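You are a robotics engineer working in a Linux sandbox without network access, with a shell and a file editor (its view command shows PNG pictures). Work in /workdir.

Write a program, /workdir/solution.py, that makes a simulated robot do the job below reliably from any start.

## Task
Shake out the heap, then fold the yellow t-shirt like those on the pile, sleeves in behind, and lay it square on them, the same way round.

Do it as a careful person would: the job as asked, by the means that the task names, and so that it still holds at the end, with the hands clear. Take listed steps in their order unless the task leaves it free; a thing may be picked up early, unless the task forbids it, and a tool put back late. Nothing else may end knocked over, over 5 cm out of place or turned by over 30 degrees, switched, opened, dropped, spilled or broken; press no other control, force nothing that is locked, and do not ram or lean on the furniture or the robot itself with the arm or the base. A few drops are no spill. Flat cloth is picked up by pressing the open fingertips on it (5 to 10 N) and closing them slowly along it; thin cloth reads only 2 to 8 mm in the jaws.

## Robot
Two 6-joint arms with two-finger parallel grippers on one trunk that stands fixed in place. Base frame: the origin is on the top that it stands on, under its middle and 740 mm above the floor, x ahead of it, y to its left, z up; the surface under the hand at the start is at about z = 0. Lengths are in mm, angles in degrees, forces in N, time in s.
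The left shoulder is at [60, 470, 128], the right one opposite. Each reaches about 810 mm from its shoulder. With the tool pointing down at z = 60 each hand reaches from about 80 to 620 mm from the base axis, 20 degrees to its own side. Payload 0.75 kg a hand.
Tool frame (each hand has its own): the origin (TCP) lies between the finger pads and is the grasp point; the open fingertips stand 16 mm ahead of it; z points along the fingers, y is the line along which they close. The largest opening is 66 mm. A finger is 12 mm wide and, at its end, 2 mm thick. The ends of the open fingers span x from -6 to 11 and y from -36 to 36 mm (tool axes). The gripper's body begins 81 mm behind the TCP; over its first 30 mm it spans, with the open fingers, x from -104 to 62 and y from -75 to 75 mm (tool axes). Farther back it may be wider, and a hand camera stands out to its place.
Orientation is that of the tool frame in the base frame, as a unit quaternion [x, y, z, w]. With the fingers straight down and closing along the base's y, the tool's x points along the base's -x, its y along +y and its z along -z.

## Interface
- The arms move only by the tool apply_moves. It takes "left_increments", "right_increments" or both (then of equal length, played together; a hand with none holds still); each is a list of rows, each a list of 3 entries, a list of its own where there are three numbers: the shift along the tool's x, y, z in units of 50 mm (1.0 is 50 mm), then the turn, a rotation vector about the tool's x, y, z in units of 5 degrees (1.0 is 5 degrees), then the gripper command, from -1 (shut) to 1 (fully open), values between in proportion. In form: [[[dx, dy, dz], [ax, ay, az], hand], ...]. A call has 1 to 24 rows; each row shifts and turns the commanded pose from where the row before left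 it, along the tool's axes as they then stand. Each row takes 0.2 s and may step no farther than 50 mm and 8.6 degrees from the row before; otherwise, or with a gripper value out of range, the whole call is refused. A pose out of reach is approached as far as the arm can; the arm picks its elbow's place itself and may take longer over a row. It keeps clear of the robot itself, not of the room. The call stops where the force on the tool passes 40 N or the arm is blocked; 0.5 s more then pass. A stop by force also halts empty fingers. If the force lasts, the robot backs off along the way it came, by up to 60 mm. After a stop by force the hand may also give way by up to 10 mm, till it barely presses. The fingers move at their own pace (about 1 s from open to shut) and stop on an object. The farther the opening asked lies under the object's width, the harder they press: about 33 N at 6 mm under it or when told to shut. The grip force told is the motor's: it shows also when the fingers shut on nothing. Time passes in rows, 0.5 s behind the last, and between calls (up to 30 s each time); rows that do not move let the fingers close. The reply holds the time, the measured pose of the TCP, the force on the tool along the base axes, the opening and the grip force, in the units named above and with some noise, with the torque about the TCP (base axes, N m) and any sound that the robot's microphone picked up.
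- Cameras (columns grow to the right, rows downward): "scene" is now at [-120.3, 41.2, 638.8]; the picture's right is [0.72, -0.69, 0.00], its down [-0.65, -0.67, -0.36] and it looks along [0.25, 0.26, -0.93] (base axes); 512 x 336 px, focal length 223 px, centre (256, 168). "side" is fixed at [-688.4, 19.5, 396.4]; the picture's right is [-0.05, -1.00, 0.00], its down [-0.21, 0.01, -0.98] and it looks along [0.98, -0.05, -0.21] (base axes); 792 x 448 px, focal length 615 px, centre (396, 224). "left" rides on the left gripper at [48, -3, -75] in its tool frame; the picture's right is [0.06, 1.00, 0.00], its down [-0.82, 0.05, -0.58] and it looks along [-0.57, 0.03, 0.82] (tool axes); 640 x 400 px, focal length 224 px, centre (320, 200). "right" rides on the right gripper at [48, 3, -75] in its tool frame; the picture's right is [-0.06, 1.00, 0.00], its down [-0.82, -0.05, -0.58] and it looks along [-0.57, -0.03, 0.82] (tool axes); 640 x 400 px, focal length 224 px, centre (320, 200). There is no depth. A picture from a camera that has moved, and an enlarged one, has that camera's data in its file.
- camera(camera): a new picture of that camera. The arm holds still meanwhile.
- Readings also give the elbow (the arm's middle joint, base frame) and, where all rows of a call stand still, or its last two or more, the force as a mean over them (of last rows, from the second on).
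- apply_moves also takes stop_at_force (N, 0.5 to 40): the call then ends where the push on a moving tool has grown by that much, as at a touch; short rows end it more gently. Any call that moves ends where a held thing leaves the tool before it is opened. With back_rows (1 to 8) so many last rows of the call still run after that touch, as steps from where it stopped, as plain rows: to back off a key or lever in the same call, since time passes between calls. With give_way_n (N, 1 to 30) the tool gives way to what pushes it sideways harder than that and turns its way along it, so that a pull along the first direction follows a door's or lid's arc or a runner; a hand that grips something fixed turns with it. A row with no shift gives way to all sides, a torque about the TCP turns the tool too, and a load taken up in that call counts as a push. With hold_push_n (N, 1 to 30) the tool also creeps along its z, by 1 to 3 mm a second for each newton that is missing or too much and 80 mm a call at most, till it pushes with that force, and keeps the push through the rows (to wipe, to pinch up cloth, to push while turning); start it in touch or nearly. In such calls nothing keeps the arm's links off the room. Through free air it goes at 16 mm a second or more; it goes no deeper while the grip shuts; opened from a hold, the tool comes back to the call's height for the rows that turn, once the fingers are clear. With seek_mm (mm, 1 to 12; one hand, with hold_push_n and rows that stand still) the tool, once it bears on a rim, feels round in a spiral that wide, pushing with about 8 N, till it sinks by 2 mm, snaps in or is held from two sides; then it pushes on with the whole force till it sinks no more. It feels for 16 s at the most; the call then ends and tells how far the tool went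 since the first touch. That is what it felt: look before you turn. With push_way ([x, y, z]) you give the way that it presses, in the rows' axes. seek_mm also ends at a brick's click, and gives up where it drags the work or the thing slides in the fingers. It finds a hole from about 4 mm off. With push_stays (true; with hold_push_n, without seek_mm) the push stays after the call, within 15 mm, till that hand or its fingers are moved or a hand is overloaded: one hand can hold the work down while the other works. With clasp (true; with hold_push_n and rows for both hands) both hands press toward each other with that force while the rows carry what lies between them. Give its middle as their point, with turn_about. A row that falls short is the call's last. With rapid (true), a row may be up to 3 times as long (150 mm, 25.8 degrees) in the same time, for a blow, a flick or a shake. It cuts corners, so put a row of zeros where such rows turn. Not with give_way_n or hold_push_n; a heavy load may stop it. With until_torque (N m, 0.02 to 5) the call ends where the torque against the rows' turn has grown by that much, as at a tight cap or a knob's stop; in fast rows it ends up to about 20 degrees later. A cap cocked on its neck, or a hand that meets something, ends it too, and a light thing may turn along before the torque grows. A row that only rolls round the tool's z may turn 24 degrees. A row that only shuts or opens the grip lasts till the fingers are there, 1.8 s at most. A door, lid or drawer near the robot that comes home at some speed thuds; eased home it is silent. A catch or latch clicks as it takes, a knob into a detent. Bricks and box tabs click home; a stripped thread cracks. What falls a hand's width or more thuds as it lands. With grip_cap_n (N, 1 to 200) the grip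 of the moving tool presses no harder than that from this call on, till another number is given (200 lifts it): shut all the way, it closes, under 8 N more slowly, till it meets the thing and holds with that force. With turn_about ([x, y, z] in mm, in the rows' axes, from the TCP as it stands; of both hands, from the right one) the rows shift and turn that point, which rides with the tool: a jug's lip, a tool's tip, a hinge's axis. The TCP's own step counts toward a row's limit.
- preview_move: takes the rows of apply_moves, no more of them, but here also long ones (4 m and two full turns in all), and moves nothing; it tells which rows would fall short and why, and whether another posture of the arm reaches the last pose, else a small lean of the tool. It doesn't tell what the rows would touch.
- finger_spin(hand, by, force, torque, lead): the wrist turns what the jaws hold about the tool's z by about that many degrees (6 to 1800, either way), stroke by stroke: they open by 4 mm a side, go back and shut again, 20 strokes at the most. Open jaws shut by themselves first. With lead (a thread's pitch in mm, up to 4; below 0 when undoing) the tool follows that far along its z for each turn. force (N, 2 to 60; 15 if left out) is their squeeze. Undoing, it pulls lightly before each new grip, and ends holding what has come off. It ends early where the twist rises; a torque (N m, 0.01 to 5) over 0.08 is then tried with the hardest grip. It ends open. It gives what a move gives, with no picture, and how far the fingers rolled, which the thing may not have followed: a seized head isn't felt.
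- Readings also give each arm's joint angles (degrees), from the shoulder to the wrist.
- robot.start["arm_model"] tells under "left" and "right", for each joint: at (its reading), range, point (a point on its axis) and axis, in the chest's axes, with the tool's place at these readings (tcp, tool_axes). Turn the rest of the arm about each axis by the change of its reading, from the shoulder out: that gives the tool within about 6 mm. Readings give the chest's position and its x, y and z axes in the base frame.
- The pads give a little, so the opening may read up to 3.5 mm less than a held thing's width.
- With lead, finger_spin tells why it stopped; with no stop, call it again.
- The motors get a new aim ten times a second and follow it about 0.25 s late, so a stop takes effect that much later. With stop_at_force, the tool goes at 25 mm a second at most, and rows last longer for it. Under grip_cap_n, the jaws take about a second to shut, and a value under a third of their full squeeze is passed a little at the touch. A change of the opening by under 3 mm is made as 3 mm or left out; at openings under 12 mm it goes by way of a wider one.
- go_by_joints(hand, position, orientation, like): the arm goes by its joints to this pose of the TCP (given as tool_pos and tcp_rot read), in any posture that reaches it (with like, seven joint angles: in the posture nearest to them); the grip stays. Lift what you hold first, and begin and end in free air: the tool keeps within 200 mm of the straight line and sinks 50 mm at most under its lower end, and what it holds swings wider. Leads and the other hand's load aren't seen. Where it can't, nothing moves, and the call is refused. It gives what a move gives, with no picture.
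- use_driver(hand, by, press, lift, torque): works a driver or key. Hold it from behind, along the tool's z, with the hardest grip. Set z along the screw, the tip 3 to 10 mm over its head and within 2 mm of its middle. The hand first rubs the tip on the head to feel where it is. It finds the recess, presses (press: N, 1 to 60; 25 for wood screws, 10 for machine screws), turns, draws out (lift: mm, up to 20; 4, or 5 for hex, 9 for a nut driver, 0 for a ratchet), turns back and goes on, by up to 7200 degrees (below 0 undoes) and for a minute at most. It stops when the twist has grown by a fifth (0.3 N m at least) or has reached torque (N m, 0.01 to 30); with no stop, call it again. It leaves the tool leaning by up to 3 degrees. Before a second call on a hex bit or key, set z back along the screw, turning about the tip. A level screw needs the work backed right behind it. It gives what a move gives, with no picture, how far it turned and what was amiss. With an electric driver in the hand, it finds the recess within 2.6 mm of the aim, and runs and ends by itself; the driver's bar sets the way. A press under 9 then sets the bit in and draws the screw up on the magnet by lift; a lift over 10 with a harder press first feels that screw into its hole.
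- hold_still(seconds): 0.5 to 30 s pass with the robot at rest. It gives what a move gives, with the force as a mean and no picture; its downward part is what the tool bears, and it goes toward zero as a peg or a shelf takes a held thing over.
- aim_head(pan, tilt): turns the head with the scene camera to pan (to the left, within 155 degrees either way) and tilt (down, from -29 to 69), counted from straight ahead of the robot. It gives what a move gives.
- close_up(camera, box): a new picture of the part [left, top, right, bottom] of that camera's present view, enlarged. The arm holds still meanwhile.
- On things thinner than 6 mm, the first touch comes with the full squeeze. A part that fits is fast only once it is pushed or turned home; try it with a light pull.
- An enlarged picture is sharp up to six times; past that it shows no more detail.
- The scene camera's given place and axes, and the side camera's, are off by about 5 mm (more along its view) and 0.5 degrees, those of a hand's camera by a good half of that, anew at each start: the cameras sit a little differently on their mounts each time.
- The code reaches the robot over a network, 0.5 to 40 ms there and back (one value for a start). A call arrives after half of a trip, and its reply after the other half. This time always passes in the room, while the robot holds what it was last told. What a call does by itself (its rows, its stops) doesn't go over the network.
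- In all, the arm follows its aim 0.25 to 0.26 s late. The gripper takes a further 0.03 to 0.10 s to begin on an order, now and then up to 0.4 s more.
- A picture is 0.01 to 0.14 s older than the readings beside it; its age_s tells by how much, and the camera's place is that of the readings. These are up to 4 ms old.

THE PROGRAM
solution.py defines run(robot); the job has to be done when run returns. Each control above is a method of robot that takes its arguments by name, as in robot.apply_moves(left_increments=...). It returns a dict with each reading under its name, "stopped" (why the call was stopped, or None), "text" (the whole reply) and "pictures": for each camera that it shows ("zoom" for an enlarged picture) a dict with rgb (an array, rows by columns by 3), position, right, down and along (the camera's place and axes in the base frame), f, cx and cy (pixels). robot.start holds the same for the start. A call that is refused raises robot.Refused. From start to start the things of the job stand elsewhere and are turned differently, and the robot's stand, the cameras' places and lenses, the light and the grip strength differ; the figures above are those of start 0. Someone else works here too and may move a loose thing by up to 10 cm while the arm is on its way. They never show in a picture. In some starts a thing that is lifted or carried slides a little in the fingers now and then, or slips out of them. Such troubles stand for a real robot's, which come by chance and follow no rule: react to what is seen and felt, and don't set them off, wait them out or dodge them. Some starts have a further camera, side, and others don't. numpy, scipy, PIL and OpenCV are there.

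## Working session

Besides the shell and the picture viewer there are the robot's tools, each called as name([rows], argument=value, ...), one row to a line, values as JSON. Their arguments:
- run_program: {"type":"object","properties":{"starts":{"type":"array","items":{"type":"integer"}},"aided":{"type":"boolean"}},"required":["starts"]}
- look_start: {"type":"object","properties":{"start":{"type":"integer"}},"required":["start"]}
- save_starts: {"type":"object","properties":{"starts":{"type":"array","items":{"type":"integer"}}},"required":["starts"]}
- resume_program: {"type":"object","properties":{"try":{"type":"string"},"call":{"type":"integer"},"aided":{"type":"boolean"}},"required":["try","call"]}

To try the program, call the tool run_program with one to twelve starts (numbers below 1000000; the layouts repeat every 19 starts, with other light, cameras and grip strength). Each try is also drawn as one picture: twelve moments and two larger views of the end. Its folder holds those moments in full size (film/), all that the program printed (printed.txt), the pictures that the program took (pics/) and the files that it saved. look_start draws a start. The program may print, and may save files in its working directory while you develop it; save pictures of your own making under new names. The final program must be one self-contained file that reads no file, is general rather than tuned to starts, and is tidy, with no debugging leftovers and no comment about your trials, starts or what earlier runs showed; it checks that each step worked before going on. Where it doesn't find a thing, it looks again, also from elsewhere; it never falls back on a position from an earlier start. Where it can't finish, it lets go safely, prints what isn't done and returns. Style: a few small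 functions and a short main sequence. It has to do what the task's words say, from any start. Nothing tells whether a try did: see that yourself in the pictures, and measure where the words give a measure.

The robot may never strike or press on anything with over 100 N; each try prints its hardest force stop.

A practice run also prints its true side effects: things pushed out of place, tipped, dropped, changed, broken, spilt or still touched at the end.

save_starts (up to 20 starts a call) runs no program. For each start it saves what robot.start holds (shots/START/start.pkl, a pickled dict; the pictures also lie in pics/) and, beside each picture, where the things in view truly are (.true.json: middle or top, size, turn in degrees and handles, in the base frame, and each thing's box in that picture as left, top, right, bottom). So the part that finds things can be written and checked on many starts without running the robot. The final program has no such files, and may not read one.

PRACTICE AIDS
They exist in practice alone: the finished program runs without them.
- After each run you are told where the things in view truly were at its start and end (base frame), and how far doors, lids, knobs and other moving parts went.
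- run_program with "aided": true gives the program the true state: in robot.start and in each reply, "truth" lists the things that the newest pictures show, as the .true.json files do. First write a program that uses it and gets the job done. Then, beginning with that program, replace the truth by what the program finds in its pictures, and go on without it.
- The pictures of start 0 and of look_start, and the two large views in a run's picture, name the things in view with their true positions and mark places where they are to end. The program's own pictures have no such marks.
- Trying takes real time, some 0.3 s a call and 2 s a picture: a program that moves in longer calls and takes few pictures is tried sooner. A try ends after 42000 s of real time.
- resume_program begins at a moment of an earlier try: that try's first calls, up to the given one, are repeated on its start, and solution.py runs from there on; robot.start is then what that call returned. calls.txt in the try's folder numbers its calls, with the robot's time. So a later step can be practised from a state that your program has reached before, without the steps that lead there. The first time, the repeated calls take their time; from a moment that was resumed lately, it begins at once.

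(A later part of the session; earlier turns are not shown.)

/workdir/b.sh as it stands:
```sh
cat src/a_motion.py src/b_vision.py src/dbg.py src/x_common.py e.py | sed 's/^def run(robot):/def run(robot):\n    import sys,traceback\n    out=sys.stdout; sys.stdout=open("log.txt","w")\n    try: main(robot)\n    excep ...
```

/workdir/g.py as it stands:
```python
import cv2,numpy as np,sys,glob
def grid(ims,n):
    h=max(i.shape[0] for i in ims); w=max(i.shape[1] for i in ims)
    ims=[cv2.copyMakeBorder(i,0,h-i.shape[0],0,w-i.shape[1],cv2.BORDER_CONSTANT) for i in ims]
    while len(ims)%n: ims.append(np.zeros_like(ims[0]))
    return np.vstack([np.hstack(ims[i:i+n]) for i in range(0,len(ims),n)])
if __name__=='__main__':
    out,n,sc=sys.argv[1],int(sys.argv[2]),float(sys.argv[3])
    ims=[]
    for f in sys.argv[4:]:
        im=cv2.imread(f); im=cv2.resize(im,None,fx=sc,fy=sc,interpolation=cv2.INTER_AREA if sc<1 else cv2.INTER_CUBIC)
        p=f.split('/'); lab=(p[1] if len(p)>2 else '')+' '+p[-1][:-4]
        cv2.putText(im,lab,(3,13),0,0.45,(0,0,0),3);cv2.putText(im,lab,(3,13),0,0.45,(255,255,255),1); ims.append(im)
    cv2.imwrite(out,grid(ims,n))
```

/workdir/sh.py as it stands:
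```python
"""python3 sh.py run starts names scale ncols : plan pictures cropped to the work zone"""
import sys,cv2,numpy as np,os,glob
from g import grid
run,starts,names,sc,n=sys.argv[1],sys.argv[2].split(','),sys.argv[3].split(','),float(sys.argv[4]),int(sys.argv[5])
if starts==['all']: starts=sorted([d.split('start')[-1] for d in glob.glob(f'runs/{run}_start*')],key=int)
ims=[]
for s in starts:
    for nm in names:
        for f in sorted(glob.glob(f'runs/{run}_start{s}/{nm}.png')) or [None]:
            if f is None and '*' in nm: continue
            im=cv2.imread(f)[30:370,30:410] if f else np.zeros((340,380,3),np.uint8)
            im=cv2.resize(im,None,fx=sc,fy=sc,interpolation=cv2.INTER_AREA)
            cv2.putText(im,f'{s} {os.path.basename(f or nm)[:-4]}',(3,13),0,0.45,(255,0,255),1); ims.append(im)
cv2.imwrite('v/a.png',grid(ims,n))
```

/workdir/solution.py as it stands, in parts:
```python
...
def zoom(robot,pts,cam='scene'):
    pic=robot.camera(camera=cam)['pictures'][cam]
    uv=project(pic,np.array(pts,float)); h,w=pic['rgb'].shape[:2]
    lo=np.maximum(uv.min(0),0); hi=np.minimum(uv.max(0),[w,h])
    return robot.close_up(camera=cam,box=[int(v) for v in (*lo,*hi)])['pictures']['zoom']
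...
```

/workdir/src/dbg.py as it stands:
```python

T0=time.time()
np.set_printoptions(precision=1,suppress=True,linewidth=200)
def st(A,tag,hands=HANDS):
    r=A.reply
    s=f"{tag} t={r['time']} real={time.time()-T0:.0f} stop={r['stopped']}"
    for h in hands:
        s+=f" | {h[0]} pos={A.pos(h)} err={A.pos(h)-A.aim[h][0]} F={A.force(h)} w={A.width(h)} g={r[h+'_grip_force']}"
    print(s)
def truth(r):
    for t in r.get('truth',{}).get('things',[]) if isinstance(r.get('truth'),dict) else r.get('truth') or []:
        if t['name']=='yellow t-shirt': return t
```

View /workdir/v/a.png

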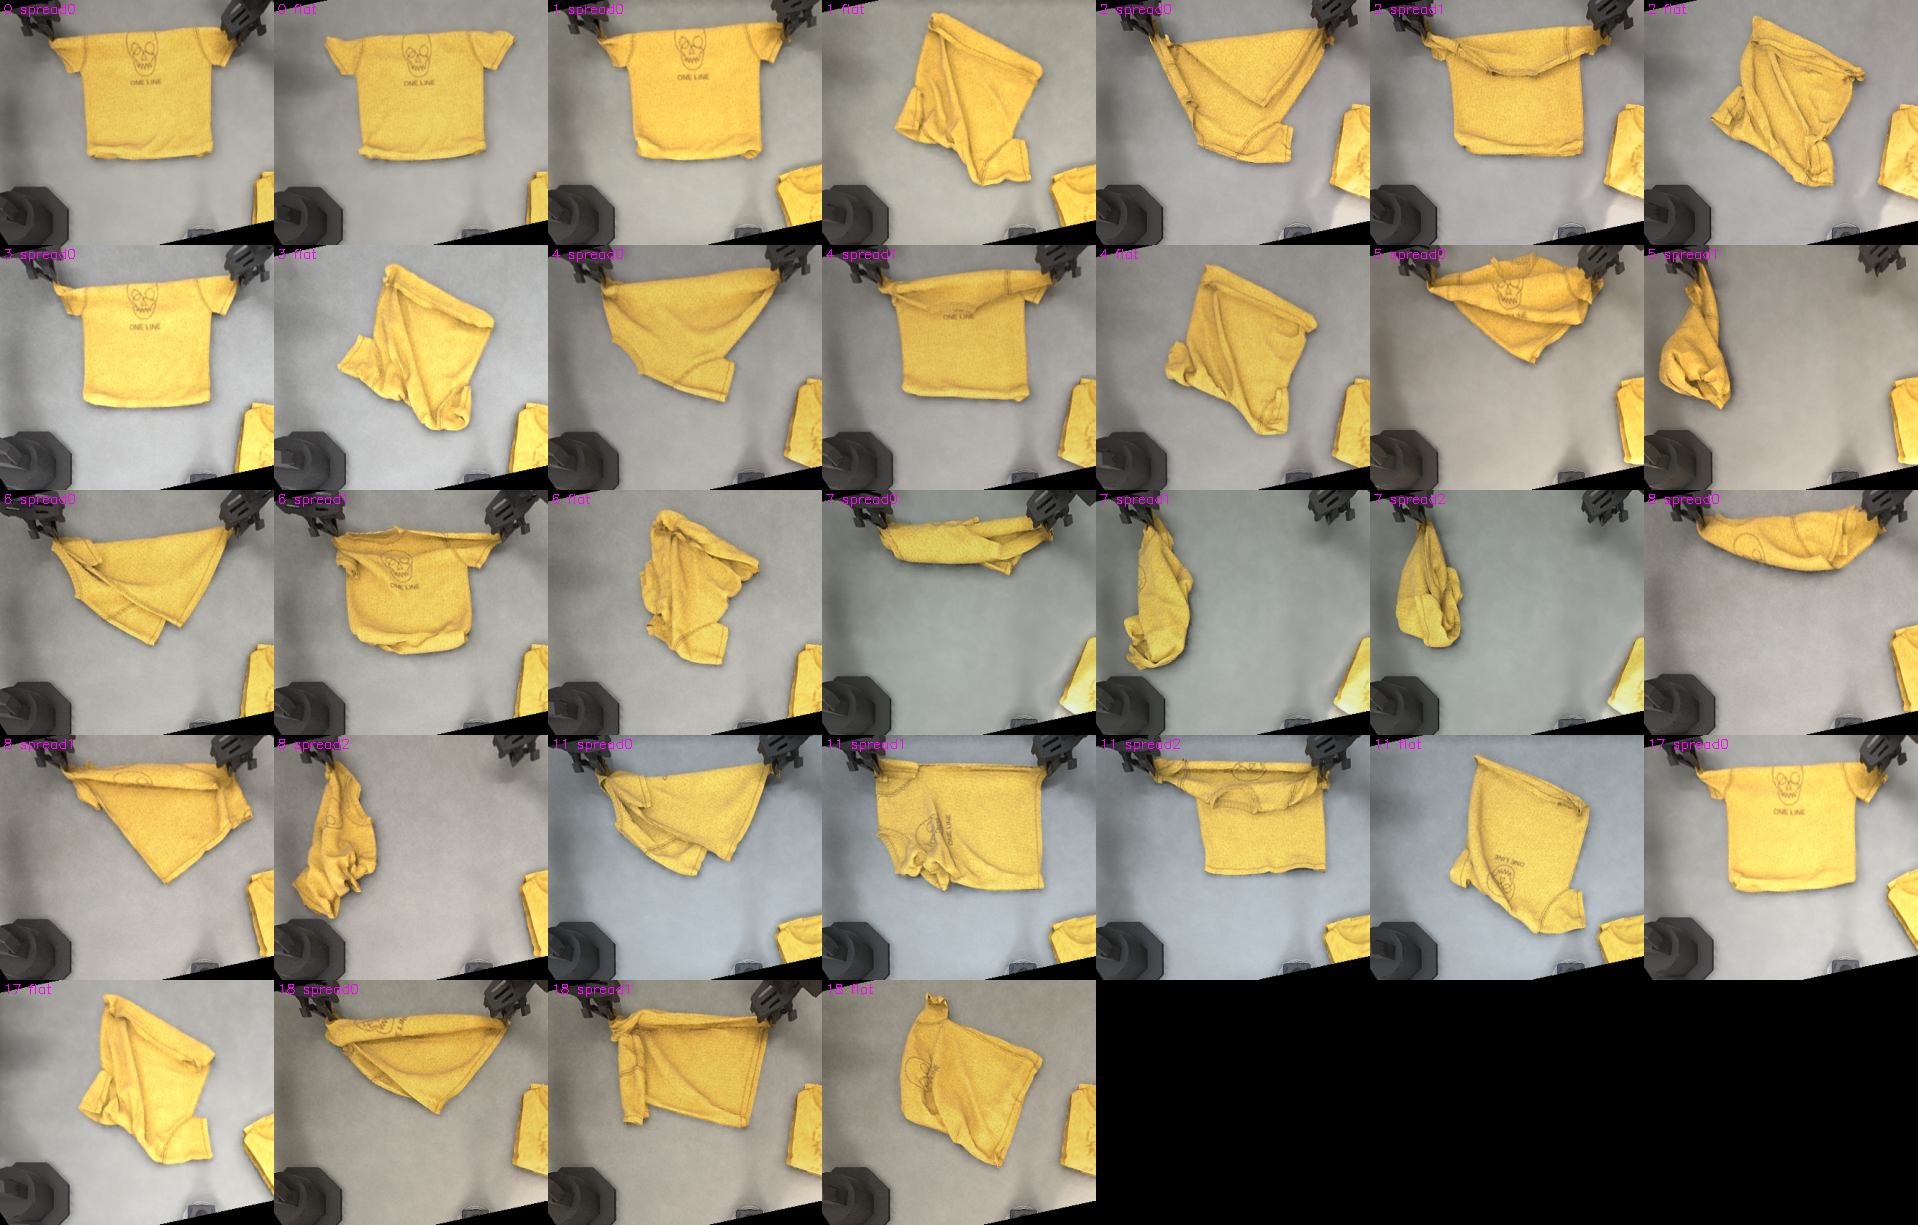

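```bash
cd /workdir
grep -vE '^  hand|^spots' runs/007_start3/log.txt | sed -E 's/real=[0-9]+ //; s/stop=None //; s/F=\[[^]]* ([-0-9.]+) ?\]/Fz=\1/g; s/ +/ /g' | cut -c1-190 | tail -22; grep -B1 -A2 STOP runs/007_start0/log.txt | cut -c1-160
python3 - <<'E'
import glob,json,os
fs=[]
for s in (1,3,4,17):
    z=sorted(glob.glob(f'runs/007_start{s}/pics/*zoom.png')); fs.append(z[-6])
for s in (1,3,4,17):
    z=sorted(glob.glob(f'runs/007_start{s}/pics/*side.png')); fs.append(z[-2])
import cv2
from g import grid
cv2.imwrite('v/a.png',grid([cv2.resize(cv2.imread(f),(480,300),interpolation=cv2.INTER_AREA) for f in fs],4))
E
```

```text
shake t=28.9 | l pos=[198.6 90.7 639.3] err=[-1.4 0.7 -0.7] Fz=-15.8 w=4.6 g=5.4
trailed t=33.6 | l pos=[533.5 392.7 46.2] err=[-6.5 -7.3 1.2] Fz=-1.6 w=4.3 g=5.3
rope 535.7200761591822 [126. 60.]
 true {'own_corners': [[226.0, 191.0, 6.0], [236.0, 41.0, 4.0], [140.0, 65.0, 11.0], [548.0, 391.0, 29.0]], 'neck': [393.0, 162.0, 15.0], 'lies_open': 0.42, 'top_z': 45.0}
down t=37.5 | r pos=[137.4 75.9 19.6] err=[-1.8 0.9 11. ] Fz=21.5 w=46.7 g=1.7
pinch t=46.3 | r pos=[147. 71. 18.2] err=[ 7.8 -4. 5. ] Fz=17.4 w=6.4 g=5.4
D 506.7445214306712
spread t=49.4 | l pos=[273. 405.6 426.3] err=[ 3. 2.2 -3.7] Fz=-6.1 w=4.6 g=5.8 | r pos=[ 271.1 -102.5 421.4] err=[ 1.1 0.9 -8.6] Fz=-16.7 w=2.6 g=29.0
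shake t=51.4 | l pos=[261.7 408.5 428.7] err=[-8.3 5.1 -1.3] Fz=-11.2 w=4.6 g=6.0 | r pos=[272.8 -98.7 427.5] err=[ 2.8 4.7 -2.5] Fz=-13.1 w=2.6 g=28.4
laid t=54.8 | l pos=[554.8 397.3 46.6] err=[-5.2 -6.1 1.6] Fz=0.1 w=4.3 g=6.0 | r pos=[ 552.6 -103.4 32.5] err=[ -7.4 -0. -12.5] Fz=-2.4 w=2.6 g=29.1
 true {'own_corners': [[251.0, 327.0, 2.0], [258.0, 5.0, 4.0], [554.0, -101.0, 29.0], [572.0, 395.0, 33.0]], 'neck': [468.0, 150.0, 3.0], 'lies_open': 0.68, 'top_z': 49.0}
corners [250. 326.] [248. -20.] area 57980
 true {'own_corners': [[251.0, 327.0, 2.0], [258.0, 5.0, 4.0], [572.0, -101.0, 10.0], [577.0, 405.0, 6.0]], 'neck': [467.0, 151.0, 2.0], 'lies_open': 0.69, 'top_z': 31.0}
down t=60.5 | l pos=[263.8 307.9 19.3] err=[ 1.9 -2. 6.6] Fz=17.9 w=46.4 g=0.7 | r pos=[263.1 -4.2 19.1] err=[2.5 0.3 9.1] Fz=19.9 w=46.4 g=0.1
pinch t=70.2 | l pos=[263.4 306.1 19.6] err=[ 1.5 -3.8 4.5] Fz=9.2 w=4.6 g=28.8 | r pos=[255.9 -0.2 19. ] err=[-4.7 4.3 4.3] Fz=16.6 w=7.0 g=12.8
D 311.39239546698934
HH t=73.9 | l pos=[275.7 272.8 521.8] err=[-4.6 2.4 1.8] Fz=-17.6 w=4.3 g=29.1 | r pos=[209.1 -29.6 513.3] err=[ 9.4 0.8 -6.7] Fz=-18. w=4.9 g=29.1
shake t=75.7 | l pos=[271.2 273.8 521.8] err=[-9.1 3.4 1.8] Fz=-16.3 w=4.3 g=29.5 | r pos=[203.6 -32.1 512.8] err=[ 3.9 -1.7 -7.2] Fz=-16. w=4.9 g=29.1
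 true {'own_corners': [[267.0, 278.0, 501.0], [204.0, -14.0, 507.0], [196.0, -46.0, 187.0], [228.0, 300.0, 202.0]], 'neck': [254.0, 136.0, 107.0], 'lies_open': 0.13, 'top_z': 527.0}
laid t=79.6 | l pos=[589. 246.5 23.6] err=[-6.8 0.4 -1.4] Fz=1.4 w=4.1 g=29.1 | r pos=[454.1 -29.9 21.3] err=[-10.1 6.2 -3.7] Fz=8.3 w=4.6 g=29.1
park t=84.7 | l pos=[354.2 438.5 223. ] err=[ 4.2 -1.5 -7. ] Fz=2.9 w=33.1 g=0.2 | r pos=[ 332.9 -394.4 191.6] err=[ 2.9 5.6 -8.4] Fz=2.4 w=32.8 g=0.2
flat {'own_corners': [[585.0, 255.0, 8.0], [463.0, -19.0, 11.0], [211.0, 45.0, 38.0], [336.0, 385.0, 3.0]], 'neck': [240.0, 160.0, 2.0], 'lies_open': 0.63, 'top_z': 39.0}
  hand {'own_corners': [[387.0, 214.0, 6.0], [399.0, 298.0, 17.0], [360.0, 211.0, 1.0], [295.0, 155.0, 2.0]], 'neck': [271.0, 272.0, 2.0], 'lies_open': 0.24, 't
STOP stopped in row 5 (left hand): the held thing left the tool; the commanded pose is now the measured one
pinch t=22.7 real=482 stop=stopped in row 5 (left hand): the held thing left the tool; the commanded pose is now the measured one | l pos=[303.  169.1  16.6] er
up t=26.4 real=602 stop=None | l pos=[198.4  94.3 640.3] err=[-1.6  4.3  0.3] F=[ -1.4   7.2 -18.6] w=4.2 g=8.0
--
  hand {'own_corners': [[264.0, 312.0, 2.0], [264.0, 1.0, 1.0], [584.0, -105.0, 4.0], [574.0, 407.0, 5.0]], 'neck': [492.0, 156.0, 2.0], 'lies_open': 0.71, 'top
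STOP stopped in row 4 (left hand): the held thing left the tool; the commanded pose is now the measured one
pinch t=57.1 real=1522 stop=stopped in row 4 (left hand): the held thing left the tool; the commanded pose is now the measured one | l pos=[266.1 298.7  16.9] e
D 311.44281685169256
```

View /workdir/v/a.png

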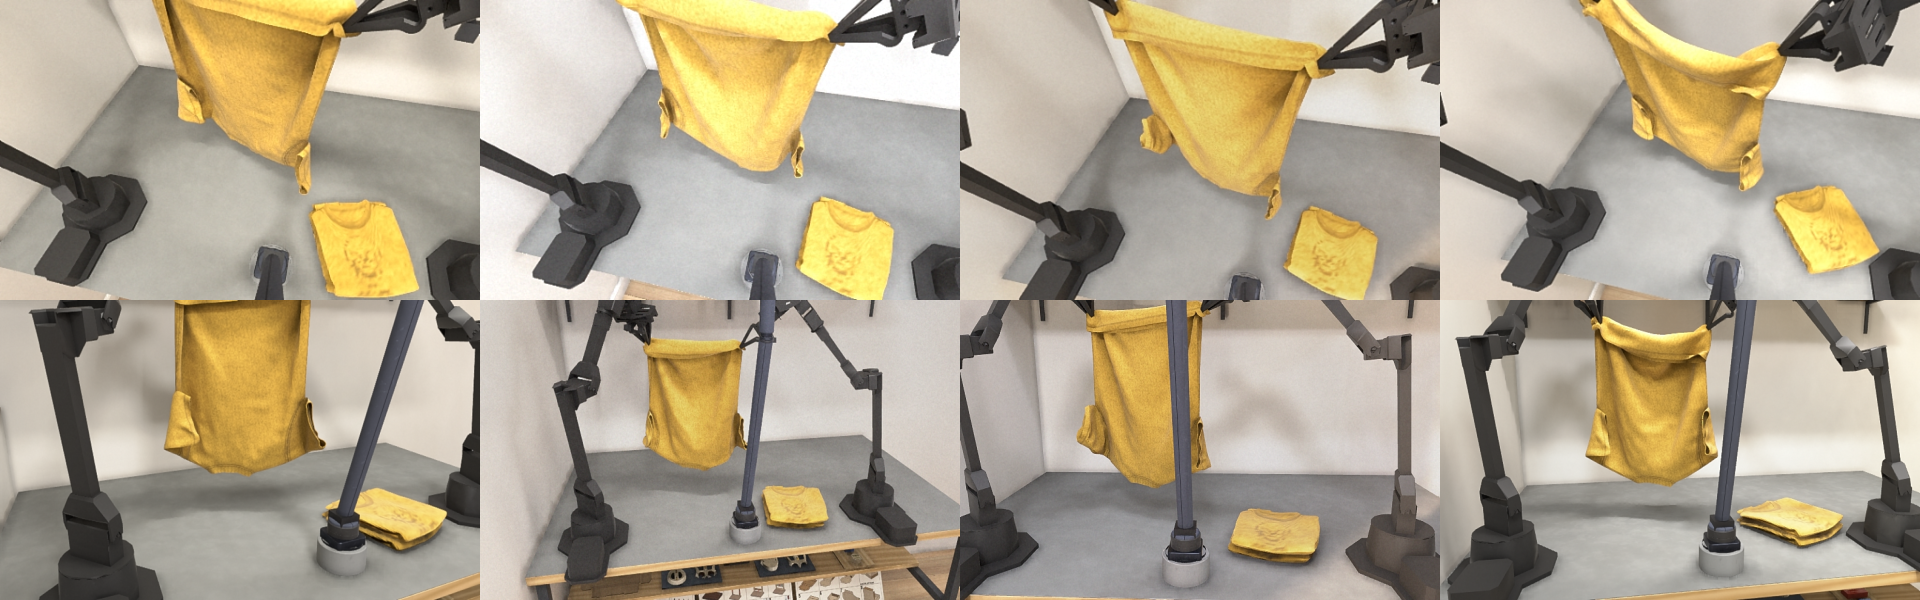

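```bash
cd /workdir && ls && cat b.sh && cat src/a_motion.py
```

```text
__pycache__
b.sh
cam.py
e.py
e005.py
e007.py
flat.png
g.py
log.txt
mock.py
pics
runs
sh.py
shots
solution.py
spread0.png
src
start0
v
cat src/a_motion.py src/b_vision.py src/dbg.py src/x_common.py e.py | sed 's/^def run(robot):/def run(robot):\n    import sys,traceback\n    out=sys.stdout; sys.stdout=open("log.txt","w")\n    try: main(robot)\n    except Exception: traceback.print_exc(file=sys.stdout); print(traceback.format_exc()[-150:],file=out)\n    finally: sys.stdout.close(); sys.stdout=out\ndef main(robot):/' > solution.py
import math
import time

import cv2
import numpy as np
from scipy import ndimage
from scipy.spatial.transform import Rotation

SHOULDER = {"left": np.array([60.0, 470.0, 128.0]), "right": np.array([60.0, -470.0, 128.0])}
HANDS = ("left", "right")
OTHER = {"left": "right", "right": "left"}
UPPER_ARM, FOREARM, WRIST_TO_TCP, TIP = 305.9, 300.0, 200.0, 16.0
UP = np.array([0.0, 0.0, 1.0])
OPEN, SHUT = 1.0, -1.0


def unit(v):
    v = np.asarray(v, float)
    return v / max(np.linalg.norm(v), 1e-9)


def heading(v):
    return math.degrees(math.atan2(v[1], v[0]))


def wrap(angle, period=360.0):
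    return (angle + period / 2) % period - period / 2


def at(xy, z):
    return np.array([xy[0], xy[1], z], float)


def tool_axes(yaw, lean=0.0, roll=0.0):
    """Fingers down, then leaning toward the heading `yaw`, then rolled about themselves."""
    return Rotation.from_euler("ZYZ", [yaw, 180.0 - lean, roll], degrees=True).as_matrix()


def outward(hand, point):
    return heading(np.asarray(point)[:2] - SHOULDER[hand][:2])


def joints(hand, point, axes):
    """Joint angles (waist, shoulder, elbow, forearm, wrist, roll) for a pose, or None out of reach."""
    w = np.asarray(point) - WRIST_TO_TCP * axes[:, 2] - SHOULDER[hand]
    far = np.linalg.norm(w)
    if not 130 < far < UPPER_ARM + FOREARM - 6:
        return None
    waist = heading(w)
    rise = math.degrees(math.atan2(w[2], math.hypot(w[0], w[1])))
    upper = rise + math.degrees(math.acos((UPPER_ARM**2 + far**2 - FOREARM**2) / (2 * UPPER_ARM * far)))
    fore = rise - math.degrees(math.acos((FOREARM**2 + far**2 - UPPER_ARM**2) / (2 * FOREARM * far)))
    m = tool_axes(waist, 90 + fore).T @ axes
    twist = wrap(math.degrees(math.atan2(m[1, 2], m[0, 2])), 180)
    m = Rotation.from_euler("Z", -twist, degrees=True).as_matrix() @ m
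    bend = math.degrees(math.atan2(m[0, 2], m[2, 2]))
    roll = math.degrees(math.atan2(m[1, 0], m[1, 1]))
    shoulder = 78.75 - upper
    return np.array([waist, shoulder, 90 - fore - shoulder, twist, bend, roll])


def elbow_clear(hand, q):
    """The left elbow swings back toward the side wall when the wrist comes near its shoulder."""
    waist, shoulder = np.radians(q[:2])
    return hand == "right" or (20 - 300 * math.sin(shoulder)) * -math.sin(waist) + 50 * math.cos(waist) < 102


def reachable(hand, point, axes):
    q = joints(hand, point, axes)
    return (q is not None and -60 < q[1] < 68.5 and 30 < q[2] < 165 and -100 < q[4] < 121 and abs(q[5]) < 168
            and elbow_clear(hand, q))


def reach(hand, point, lean=0.0, roll=0.0):
    """The pose at a point with the fingers leaning outward, as near to `lean` as the arm allows."""
    yaw = outward(hand, point)
    leans = sorted(np.arange(-20.0, 120.0, 2.5), key=lambda a: abs(a - lean))
    lean = next((a for a in leans if reachable(hand, point, tool_axes(yaw, a))), lean)
    return np.array(point, float), tool_axes(yaw, lean, roll)


def off_the_wall(hand, point, axes):
    """The point, moved out from the shoulder as far as the elbow needs."""
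    away = at(unit(point[:2] - SHOULDER[hand][:2]), 0)
    for out in range(0, 200, 3):
        q = joints(hand, point + out * away, axes)
        if q is None or elbow_clear(hand, q):
            break
    return point + out * away


class Arms:
    """Moves the two hands through poses in the base frame."""

    def __init__(self, robot):
        self.robot = robot
        self.reply = robot.start
        self.grip = {h: OPEN if self.width(h) > 20 else SHUT for h in HANDS}
        self.aim = {h: self.pose(h) for h in HANDS}

    def pos(self, hand):
        return np.array(self.reply[hand + "_tool_pos"], float)

    def pose(self, hand):
        return self.pos(hand), Rotation.from_quat(self.reply[hand + "_tcp_rot"]).as_matrix()

    def width(self, hand):
        return self.reply[hand + "_width"]

    def force(self, hand):
        return np.array(self.reply[hand + "_wrist_force"], float)

    def jump(self, hand, point, axes):
        """Sends a hand to an absolute pose, from which later rows count."""
        self.reply = self.robot.go_by_joints(hand=hand, position=[float(v) for v in point],
                                             orientation=Rotation.from_matrix(axes).as_quat().tolist())
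        self.aim[hand] = self.pose(hand) if self.reply["stopped"] else (np.array(point, float), axes)

    def play(self, tracks, **options):
        """Runs one row for each (point, axes, grip) of the hands' tracks; tells why it stopped, if it did."""
        count = len(next(iter(tracks.values())))
        for first in range(0, count, 24):
            rows = {}
            for hand, track in tracks.items():
                point, axes = self.aim[hand]
                rows[hand + "_increments"] = out = []
                for goal, goal_axes, grip in track[first:first + 24]:
                    turn = Rotation.from_matrix(axes.T @ goal_axes).as_rotvec(degrees=True)
                    out.append([(axes.T @ (goal - point) / 50).tolist(), (turn / 5).tolist(), float(grip)])
                    point, axes, self.grip[hand] = goal, goal_axes, grip
                self.aim[hand] = point, axes
            self.reply = self.robot.apply_moves(**rows, **options)
            if self.reply["stopped"]:
                print("STOP", self.reply["stopped"])
                for hand in tracks:
                    self.aim[hand] = self.pose(hand)
                return self.reply["stopped"]
        return None

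    def move(self, step=45.0, turn=8.0, **paths):
        return self.play(self.tracks(paths, step, turn))

    def tracks(self, paths, step=45.0, turn=8.0):
        tracks = {h: [(*self.aim[h], self.grip[h])] for h in paths}
        for goals in zip(*paths.values()):
            legs = {}
            for h, (goal, axes) in zip(paths, goals):
                point, now = tracks[h][-1][:2]
                legs[h] = point, now, goal - point, Rotation.from_matrix(now.T @ (now if axes is None else axes)).as_rotvec()
            n = max(1, *(math.ceil(max(np.linalg.norm(d) / step, math.degrees(np.linalg.norm(r)) / turn)) for _, _, d, r in legs.values()))
            for n in range(n, 4 * n + 4):
                rows = {}
                for h, (point, now, d, r) in legs.items():
                    poses = [(point + d * i / n, now @ Rotation.from_rotvec(r * i / n).as_matrix()) for i in range(1, n + 1)]
                    rows[h] = [(off_the_wall(h, p, a), a, self.grip[h]) for p, a in poses]
                if all(np.linalg.norm(np.diff([legs[h][0]] + [p for p, _, _ in rows[h]], axis=0), axis=1).max() < 49.5 for h in rows):
                    break
            for h in rows:
                tracks[h] += rows[h]
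        return {h: track[1:] for h, track in tracks.items()}
```

```bash
cd /workdir && cat src/b_vision.py src/dbg.py src/x_common.py e.py
```

```text
CELL = 2.0
GRID = np.stack(np.meshgrid(np.arange(740, -80, -CELL), np.arange(620, -560, -CELL), indexing="ij"), -1)


def project(picture, points):
    d = np.asarray(points, float) - picture["position"]
    depth = np.maximum(d @ picture["along"], 1.0)
    return np.stack([picture["cx"] + picture["f"] * (d @ picture["right"]) / depth,
                     picture["cy"] + picture["f"] * (d @ picture["down"]) / depth], -1)


def rays(picture, pixels):
    u, v = np.asarray(pixels, float).T
    return (picture["along"] + np.multiply.outer((u - picture["cx"]) / picture["f"], picture["right"])
            + np.multiply.outer((v - picture["cy"]) / picture["f"], picture["down"]))


def from_above(pictures, z):
    """The pictures drawn on the level plane at height z; later ones cover earlier ones."""
    points = np.dstack([GRID, np.full(GRID.shape[:2], float(z))])
    plan = np.zeros(points.shape, np.uint8)
    for picture in pictures:
        uv = (project(picture, points) - 0.5).astype(np.float32)
        cv2.remap(picture["rgb"], uv, None, cv2.INTER_LINEAR, plan, cv2.BORDER_TRANSPARENT)
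    return plan


def yellowness(rgb):
    rgb = cv2.GaussianBlur(rgb.astype(np.float32), (0, 0), 0.8)
    warm = (rgb[..., 0] + rgb[..., 1]) / 2
    return (warm - rgb[..., 2]) / np.maximum(warm, 90.0)


def yellow(rgb, table):
    return ndimage.binary_opening(yellowness(rgb) > 0.29 + 0.6 * table, iterations=1)


def blobs(mask, least=2500.0):
    labels, count = ndimage.label(mask)
    found = [labels == k for k in range(1, count + 1)]
    return sorted((b for b in found if b.sum() * CELL**2 >= least), key=lambda b: -b.sum())

T0=time.time()
np.set_printoptions(precision=1,suppress=True,linewidth=200)
def st(A,tag,hands=HANDS):
    r=A.reply
    s=f"{tag} t={r['time']} real={time.time()-T0:.0f} stop={r['stopped']}"
    for h in hands:
        s+=f" | {h[0]} pos={A.pos(h)} err={A.pos(h)-A.aim[h][0]} F={A.force(h)} w={A.width(h)} g={r[h+'_grip_force']}"
    print(s)
def truth(r):
    for t in r.get('truth',{}).get('things',[]) if isinstance(r.get('truth'),dict) else r.get('truth') or []:
        if t['name']=='yellow t-shirt': return t
def shot(robot,tag,cams=('scene',)):
    t=None
    for c in cams: t=truth(robot.camera(camera=c)) or t
    print(tag, t and {k:t[k] for k in ('own_corners','neck','lies_open','top_z')}); return t
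def zoom(robot,pts,cam='scene'):
    pic=robot.camera(camera=cam)['pictures'][cam]
    uv=project(pic,np.array(pts,float)); h,w=pic['rgb'].shape[:2]
    lo=np.maximum(uv.min(0),0); hi=np.minimum(uv.max(0),[w,h])
    return robot.close_up(camera=cam,box=[int(v) for v in (*lo,*hi)])['pictures']['zoom']
def zbox(robot,x0,x1,y0,y1,cam='scene',z=0):
    return zoom(robot,[(x,y,zz) for x in (x0,x1) for y in (y0,y1) for zz in (0,z)],cam)
def down_axes(h,p,closing,zs=(-8,80)):
    """tool axes with y level along `closing` (heading), leaning about y as needed; turns toward the natural direction when needed"""
    yaw=outward(h,p); want=wrap(closing-90-yaw,180)
    for frac in (1,.75,.5,.25,0):
        for lean in range(0,41 if frac else 61,5):
            R=tool_axes(yaw+want*frac,lean)
            if all(reachable(h,at(p,z)-R[:,2]*TIP,R) for z in zs): return R
    return R
def tipat(p,z,R): return at(p,z)-R[:,2]*TIP,R
def stiff(h,p): return min(1.6,2.7e5/np.sum((p[:2]-SHOULDER[h][:2])**2))
def pinch(A,spots,opening=0.4,push=12,rows=6,R=None,lift=30):
    R=R or {h:down_axes(h,p,c) for h,(p,c) in spots.items()}
    for h in spots: A.grip[h]=opening
    A.move(**{h:[tipat(p,z,R[h]) for z in (60,22,6,2-0.7*push/stiff(h,p))] for h,(p,c) in spots.items()}); st(A,'down',spots)
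    for h in spots: shot(A.robot,'  hand',(h,))
    T={}
    for h,(p,c) in spots.items():
        d=np.clip((push-A.force(h)[2])/stiff(h,p),-6,12)
        G=[opening]+list(np.linspace(opening,-0.7,rows+1)[1:-1])+[-1]*3
        T[h]=[(A.aim[h][0]-UP*(d+0.15*i),R[h],g) for i,g in enumerate(G)]
    A.play(T); st(A,'pinch',spots)
    for h in spots: A.robot.camera(camera=h)
    return all(A.width(h)>0.6 for h in spots)
def release(A,hands,opening=0.0,up=70):
    T={}
    for h in hands:
        p,R=A.aim[h]; T[h]=[(p+UP*z,R,opening) for z in (.3,.6,4,25,up)]
    A.play(T)
PARK={'left':reach('left',(350,440,230)),'right':reach('right',(330,-400,200))}
def park(A,hands=HANDS): A.move(**{h:[PARK[h]] for h in hands})
def vec(th): return np.array([math.cos(math.radians(th)),math.sin(math.radians(th))])
def both(c,th,z,lean,D):
    v=vec(th+90); c=np.array(c,float)
    return {'left':reach('left',at(c+v*D/2,z),lean),'right':reach('right',at(c-v*D/2,z),lean)}
def go(A,*W,**k): return A.move(**{h:[w[h] for w in W] for h in W[0]},**k)
def lifted(A,hands,dz): return {h:(A.aim[h][0]+UP*dz,None) for h in hands}
def shake(A,hands,amp=80,n=2):
    A.play({h:[(off_the_wall(h,A.aim[h][0]+UP*z,A.aim[h][1]),A.aim[h][1],SHUT) for z in (-amp,0)*n] for h in hands},rapid=True); st(A,'shake',hands)
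class Eyes:
    def __init__(s,robot):
        s.robot=robot
        robot.aim_head(pan=12,tilt=58)
        s.pic=robot.camera(camera='scene')['pictures']['scene']
        plan=from_above([s.pic],25); s.table=float(np.median(yellowness(plan)[50:200,100:500]))
        B=[b for b in blobs(yellow(plan,s.table),15000)]; B.sort(key=lambda b:GRID[b][:,1].mean())
        s.pile=ndimage.binary_dilation(B[0],iterations=8)
    def mask(s,z=4,box=(60,660,-160,520),name=None):
        zp=zbox(s.robot,*box); s.plan=from_above([zp],z)
        m=yellow(s.plan,s.table)&~s.pile&(GRID[...,0]>-60)
        if name: cv2.imwrite(name+'.png',s.plan[...,::-1])
        return blobs(m)[0]
def corner(P,d,inset=20):
    k=P[np.argmax(P@d)]
    near=P[np.linalg.norm(P-k,axis=1)<50]; inw=unit(near.mean(0)-k)
    return k+inw*inset,heading(inw)+90
def take(A,E,dirs,V,zone=None):
    for k in range(3):
        P=GRID[E.mask()]
        if zone: P=P[zone(P)]
        spots={h:corner(P,d) for h,d in dirs.items()}; print('spots',spots); shot(A.robot,'  true')
        if pinch(A,spots,rows=V['rows'],opening=V['opening']): return True
        dirs={h:d for h,d in dirs.items() if A.width(h)<=0.6}; print('MISS',list(dirs))
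        release(A,dirs); park(A,dirs)
    raise RuntimeError('miss')
def trail(A,E,V,first):
    q=np.array([200,90,450. if first else 640])
    go(A,lifted(A,['left'],90),{'left':reach('left',q,30)}); st(A,'up',['left'])
    if not first: shake(A,['left'])
    e=np.array([540,400,45]) if not first else np.array([490,350,45])
    A.move(left=([] if first else [reach('left',(140,20,540),30)])+[reach('left',e)]); st(A,'trailed',['left'])
    P=GRID[E.mask()]; r=np.linalg.norm(P-e[:2],axis=1); k=P[np.argmax(r)]
    print('rope',r.max(),k)
    return r.max(),unit(k-e[:2])
def spread(A,D):
    go(A,lifted(A,HANDS,60),both((270,150),0,430,15,D)); st(A,'spread')
    shake(A,HANDS,60); zbox(A.robot,200,330,-130,430,z=450)
    go(A,both((220,120),-8,350,15,D),both((560,150),0,45,15,D)); st(A,'laid'); shot(A.robot,'  true')
def run(robot):
    A=Arms(robot)
    n=int(round(robot.start['left_tool_pos'][1]*10))
    V=dict(rows=[2,7][n%2],opening=[0.4,0.8][n//2%2]); print(V)
    for h in HANDS: A.jump(h,*PARK[h]); st(A,'jump',[h])
    E=Eyes(robot)
    p=GRID[E.mask(60,(-60,400,-60,400))].mean(0); print('heap',p)
    R=tool_axes(outward('left',p))
    A.move(left=[(at(p,190),R),(at(p,80),R)]); st(A,'down',['left'])
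    A.play({'left':[(A.aim['left'][0]-UP*i,R,SHUT) for i in (1,2,3,4)]}); st(A,'shut',['left'])
    for k in range(3):
        L,d=trail(A,E,V,k==0)
        if L>460: break
        release(A,['left']); take(A,E,{'left':d},V)
    else: return
    take(A,E,{'right':d},V)
    D=np.linalg.norm(A.pos('left')-A.pos('right')); print('D',D)
    for k in range(3):
        spread(A,D)
        P=GRID[E.mask(name=f'spread{k}')]; P=P[P[:,0]<560]
        a,b=P[np.argmax(P@vec(135))],P[np.argmax(P@vec(-135))]
        print('corners',a,b,'area',(P[:,0]<400).sum()*4)
        if max(a[0],b[0])<370 and 270<np.linalg.norm(a-b)<370: break
        tipp=P[np.argmin(P[:,0])]; h='right' if tipp[1]<150 else 'left'
        release(A,[h],0.3); take(A,E,{h:vec(180+(15 if h=='right' else -15))},V); D=480
    else: return
    release(A,HANDS,0.3)
    take(A,E,{'left':vec(135),'right':vec(-135)},V,lambda P:P[:,0]<400)
    D=np.linalg.norm(A.pos('left')-A.pos('right'))+5; print('D',D)
    go(A,lifted(A,HANDS,60),both((240,120),-15,520,30,D)); st(A,'HH')
    shake(A,HANDS,60); zbox(robot,130,330,-130,370,z=520); shot(robot,'  true',('side',))
    go(A,both((175,150),-25,430,15,D),both((480,130),-25,60,15,D),both((530,105),-25,25,15,D)); st(A,'laid')
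    release(A,HANDS); park(A); st(A,'park')
    E.mask(name='flat'); shot(robot,'flat',('scene','side'))
    for x in (60,340):
        for y in (-100,190): zbox(robot,x,x+300,y,y+310)
```

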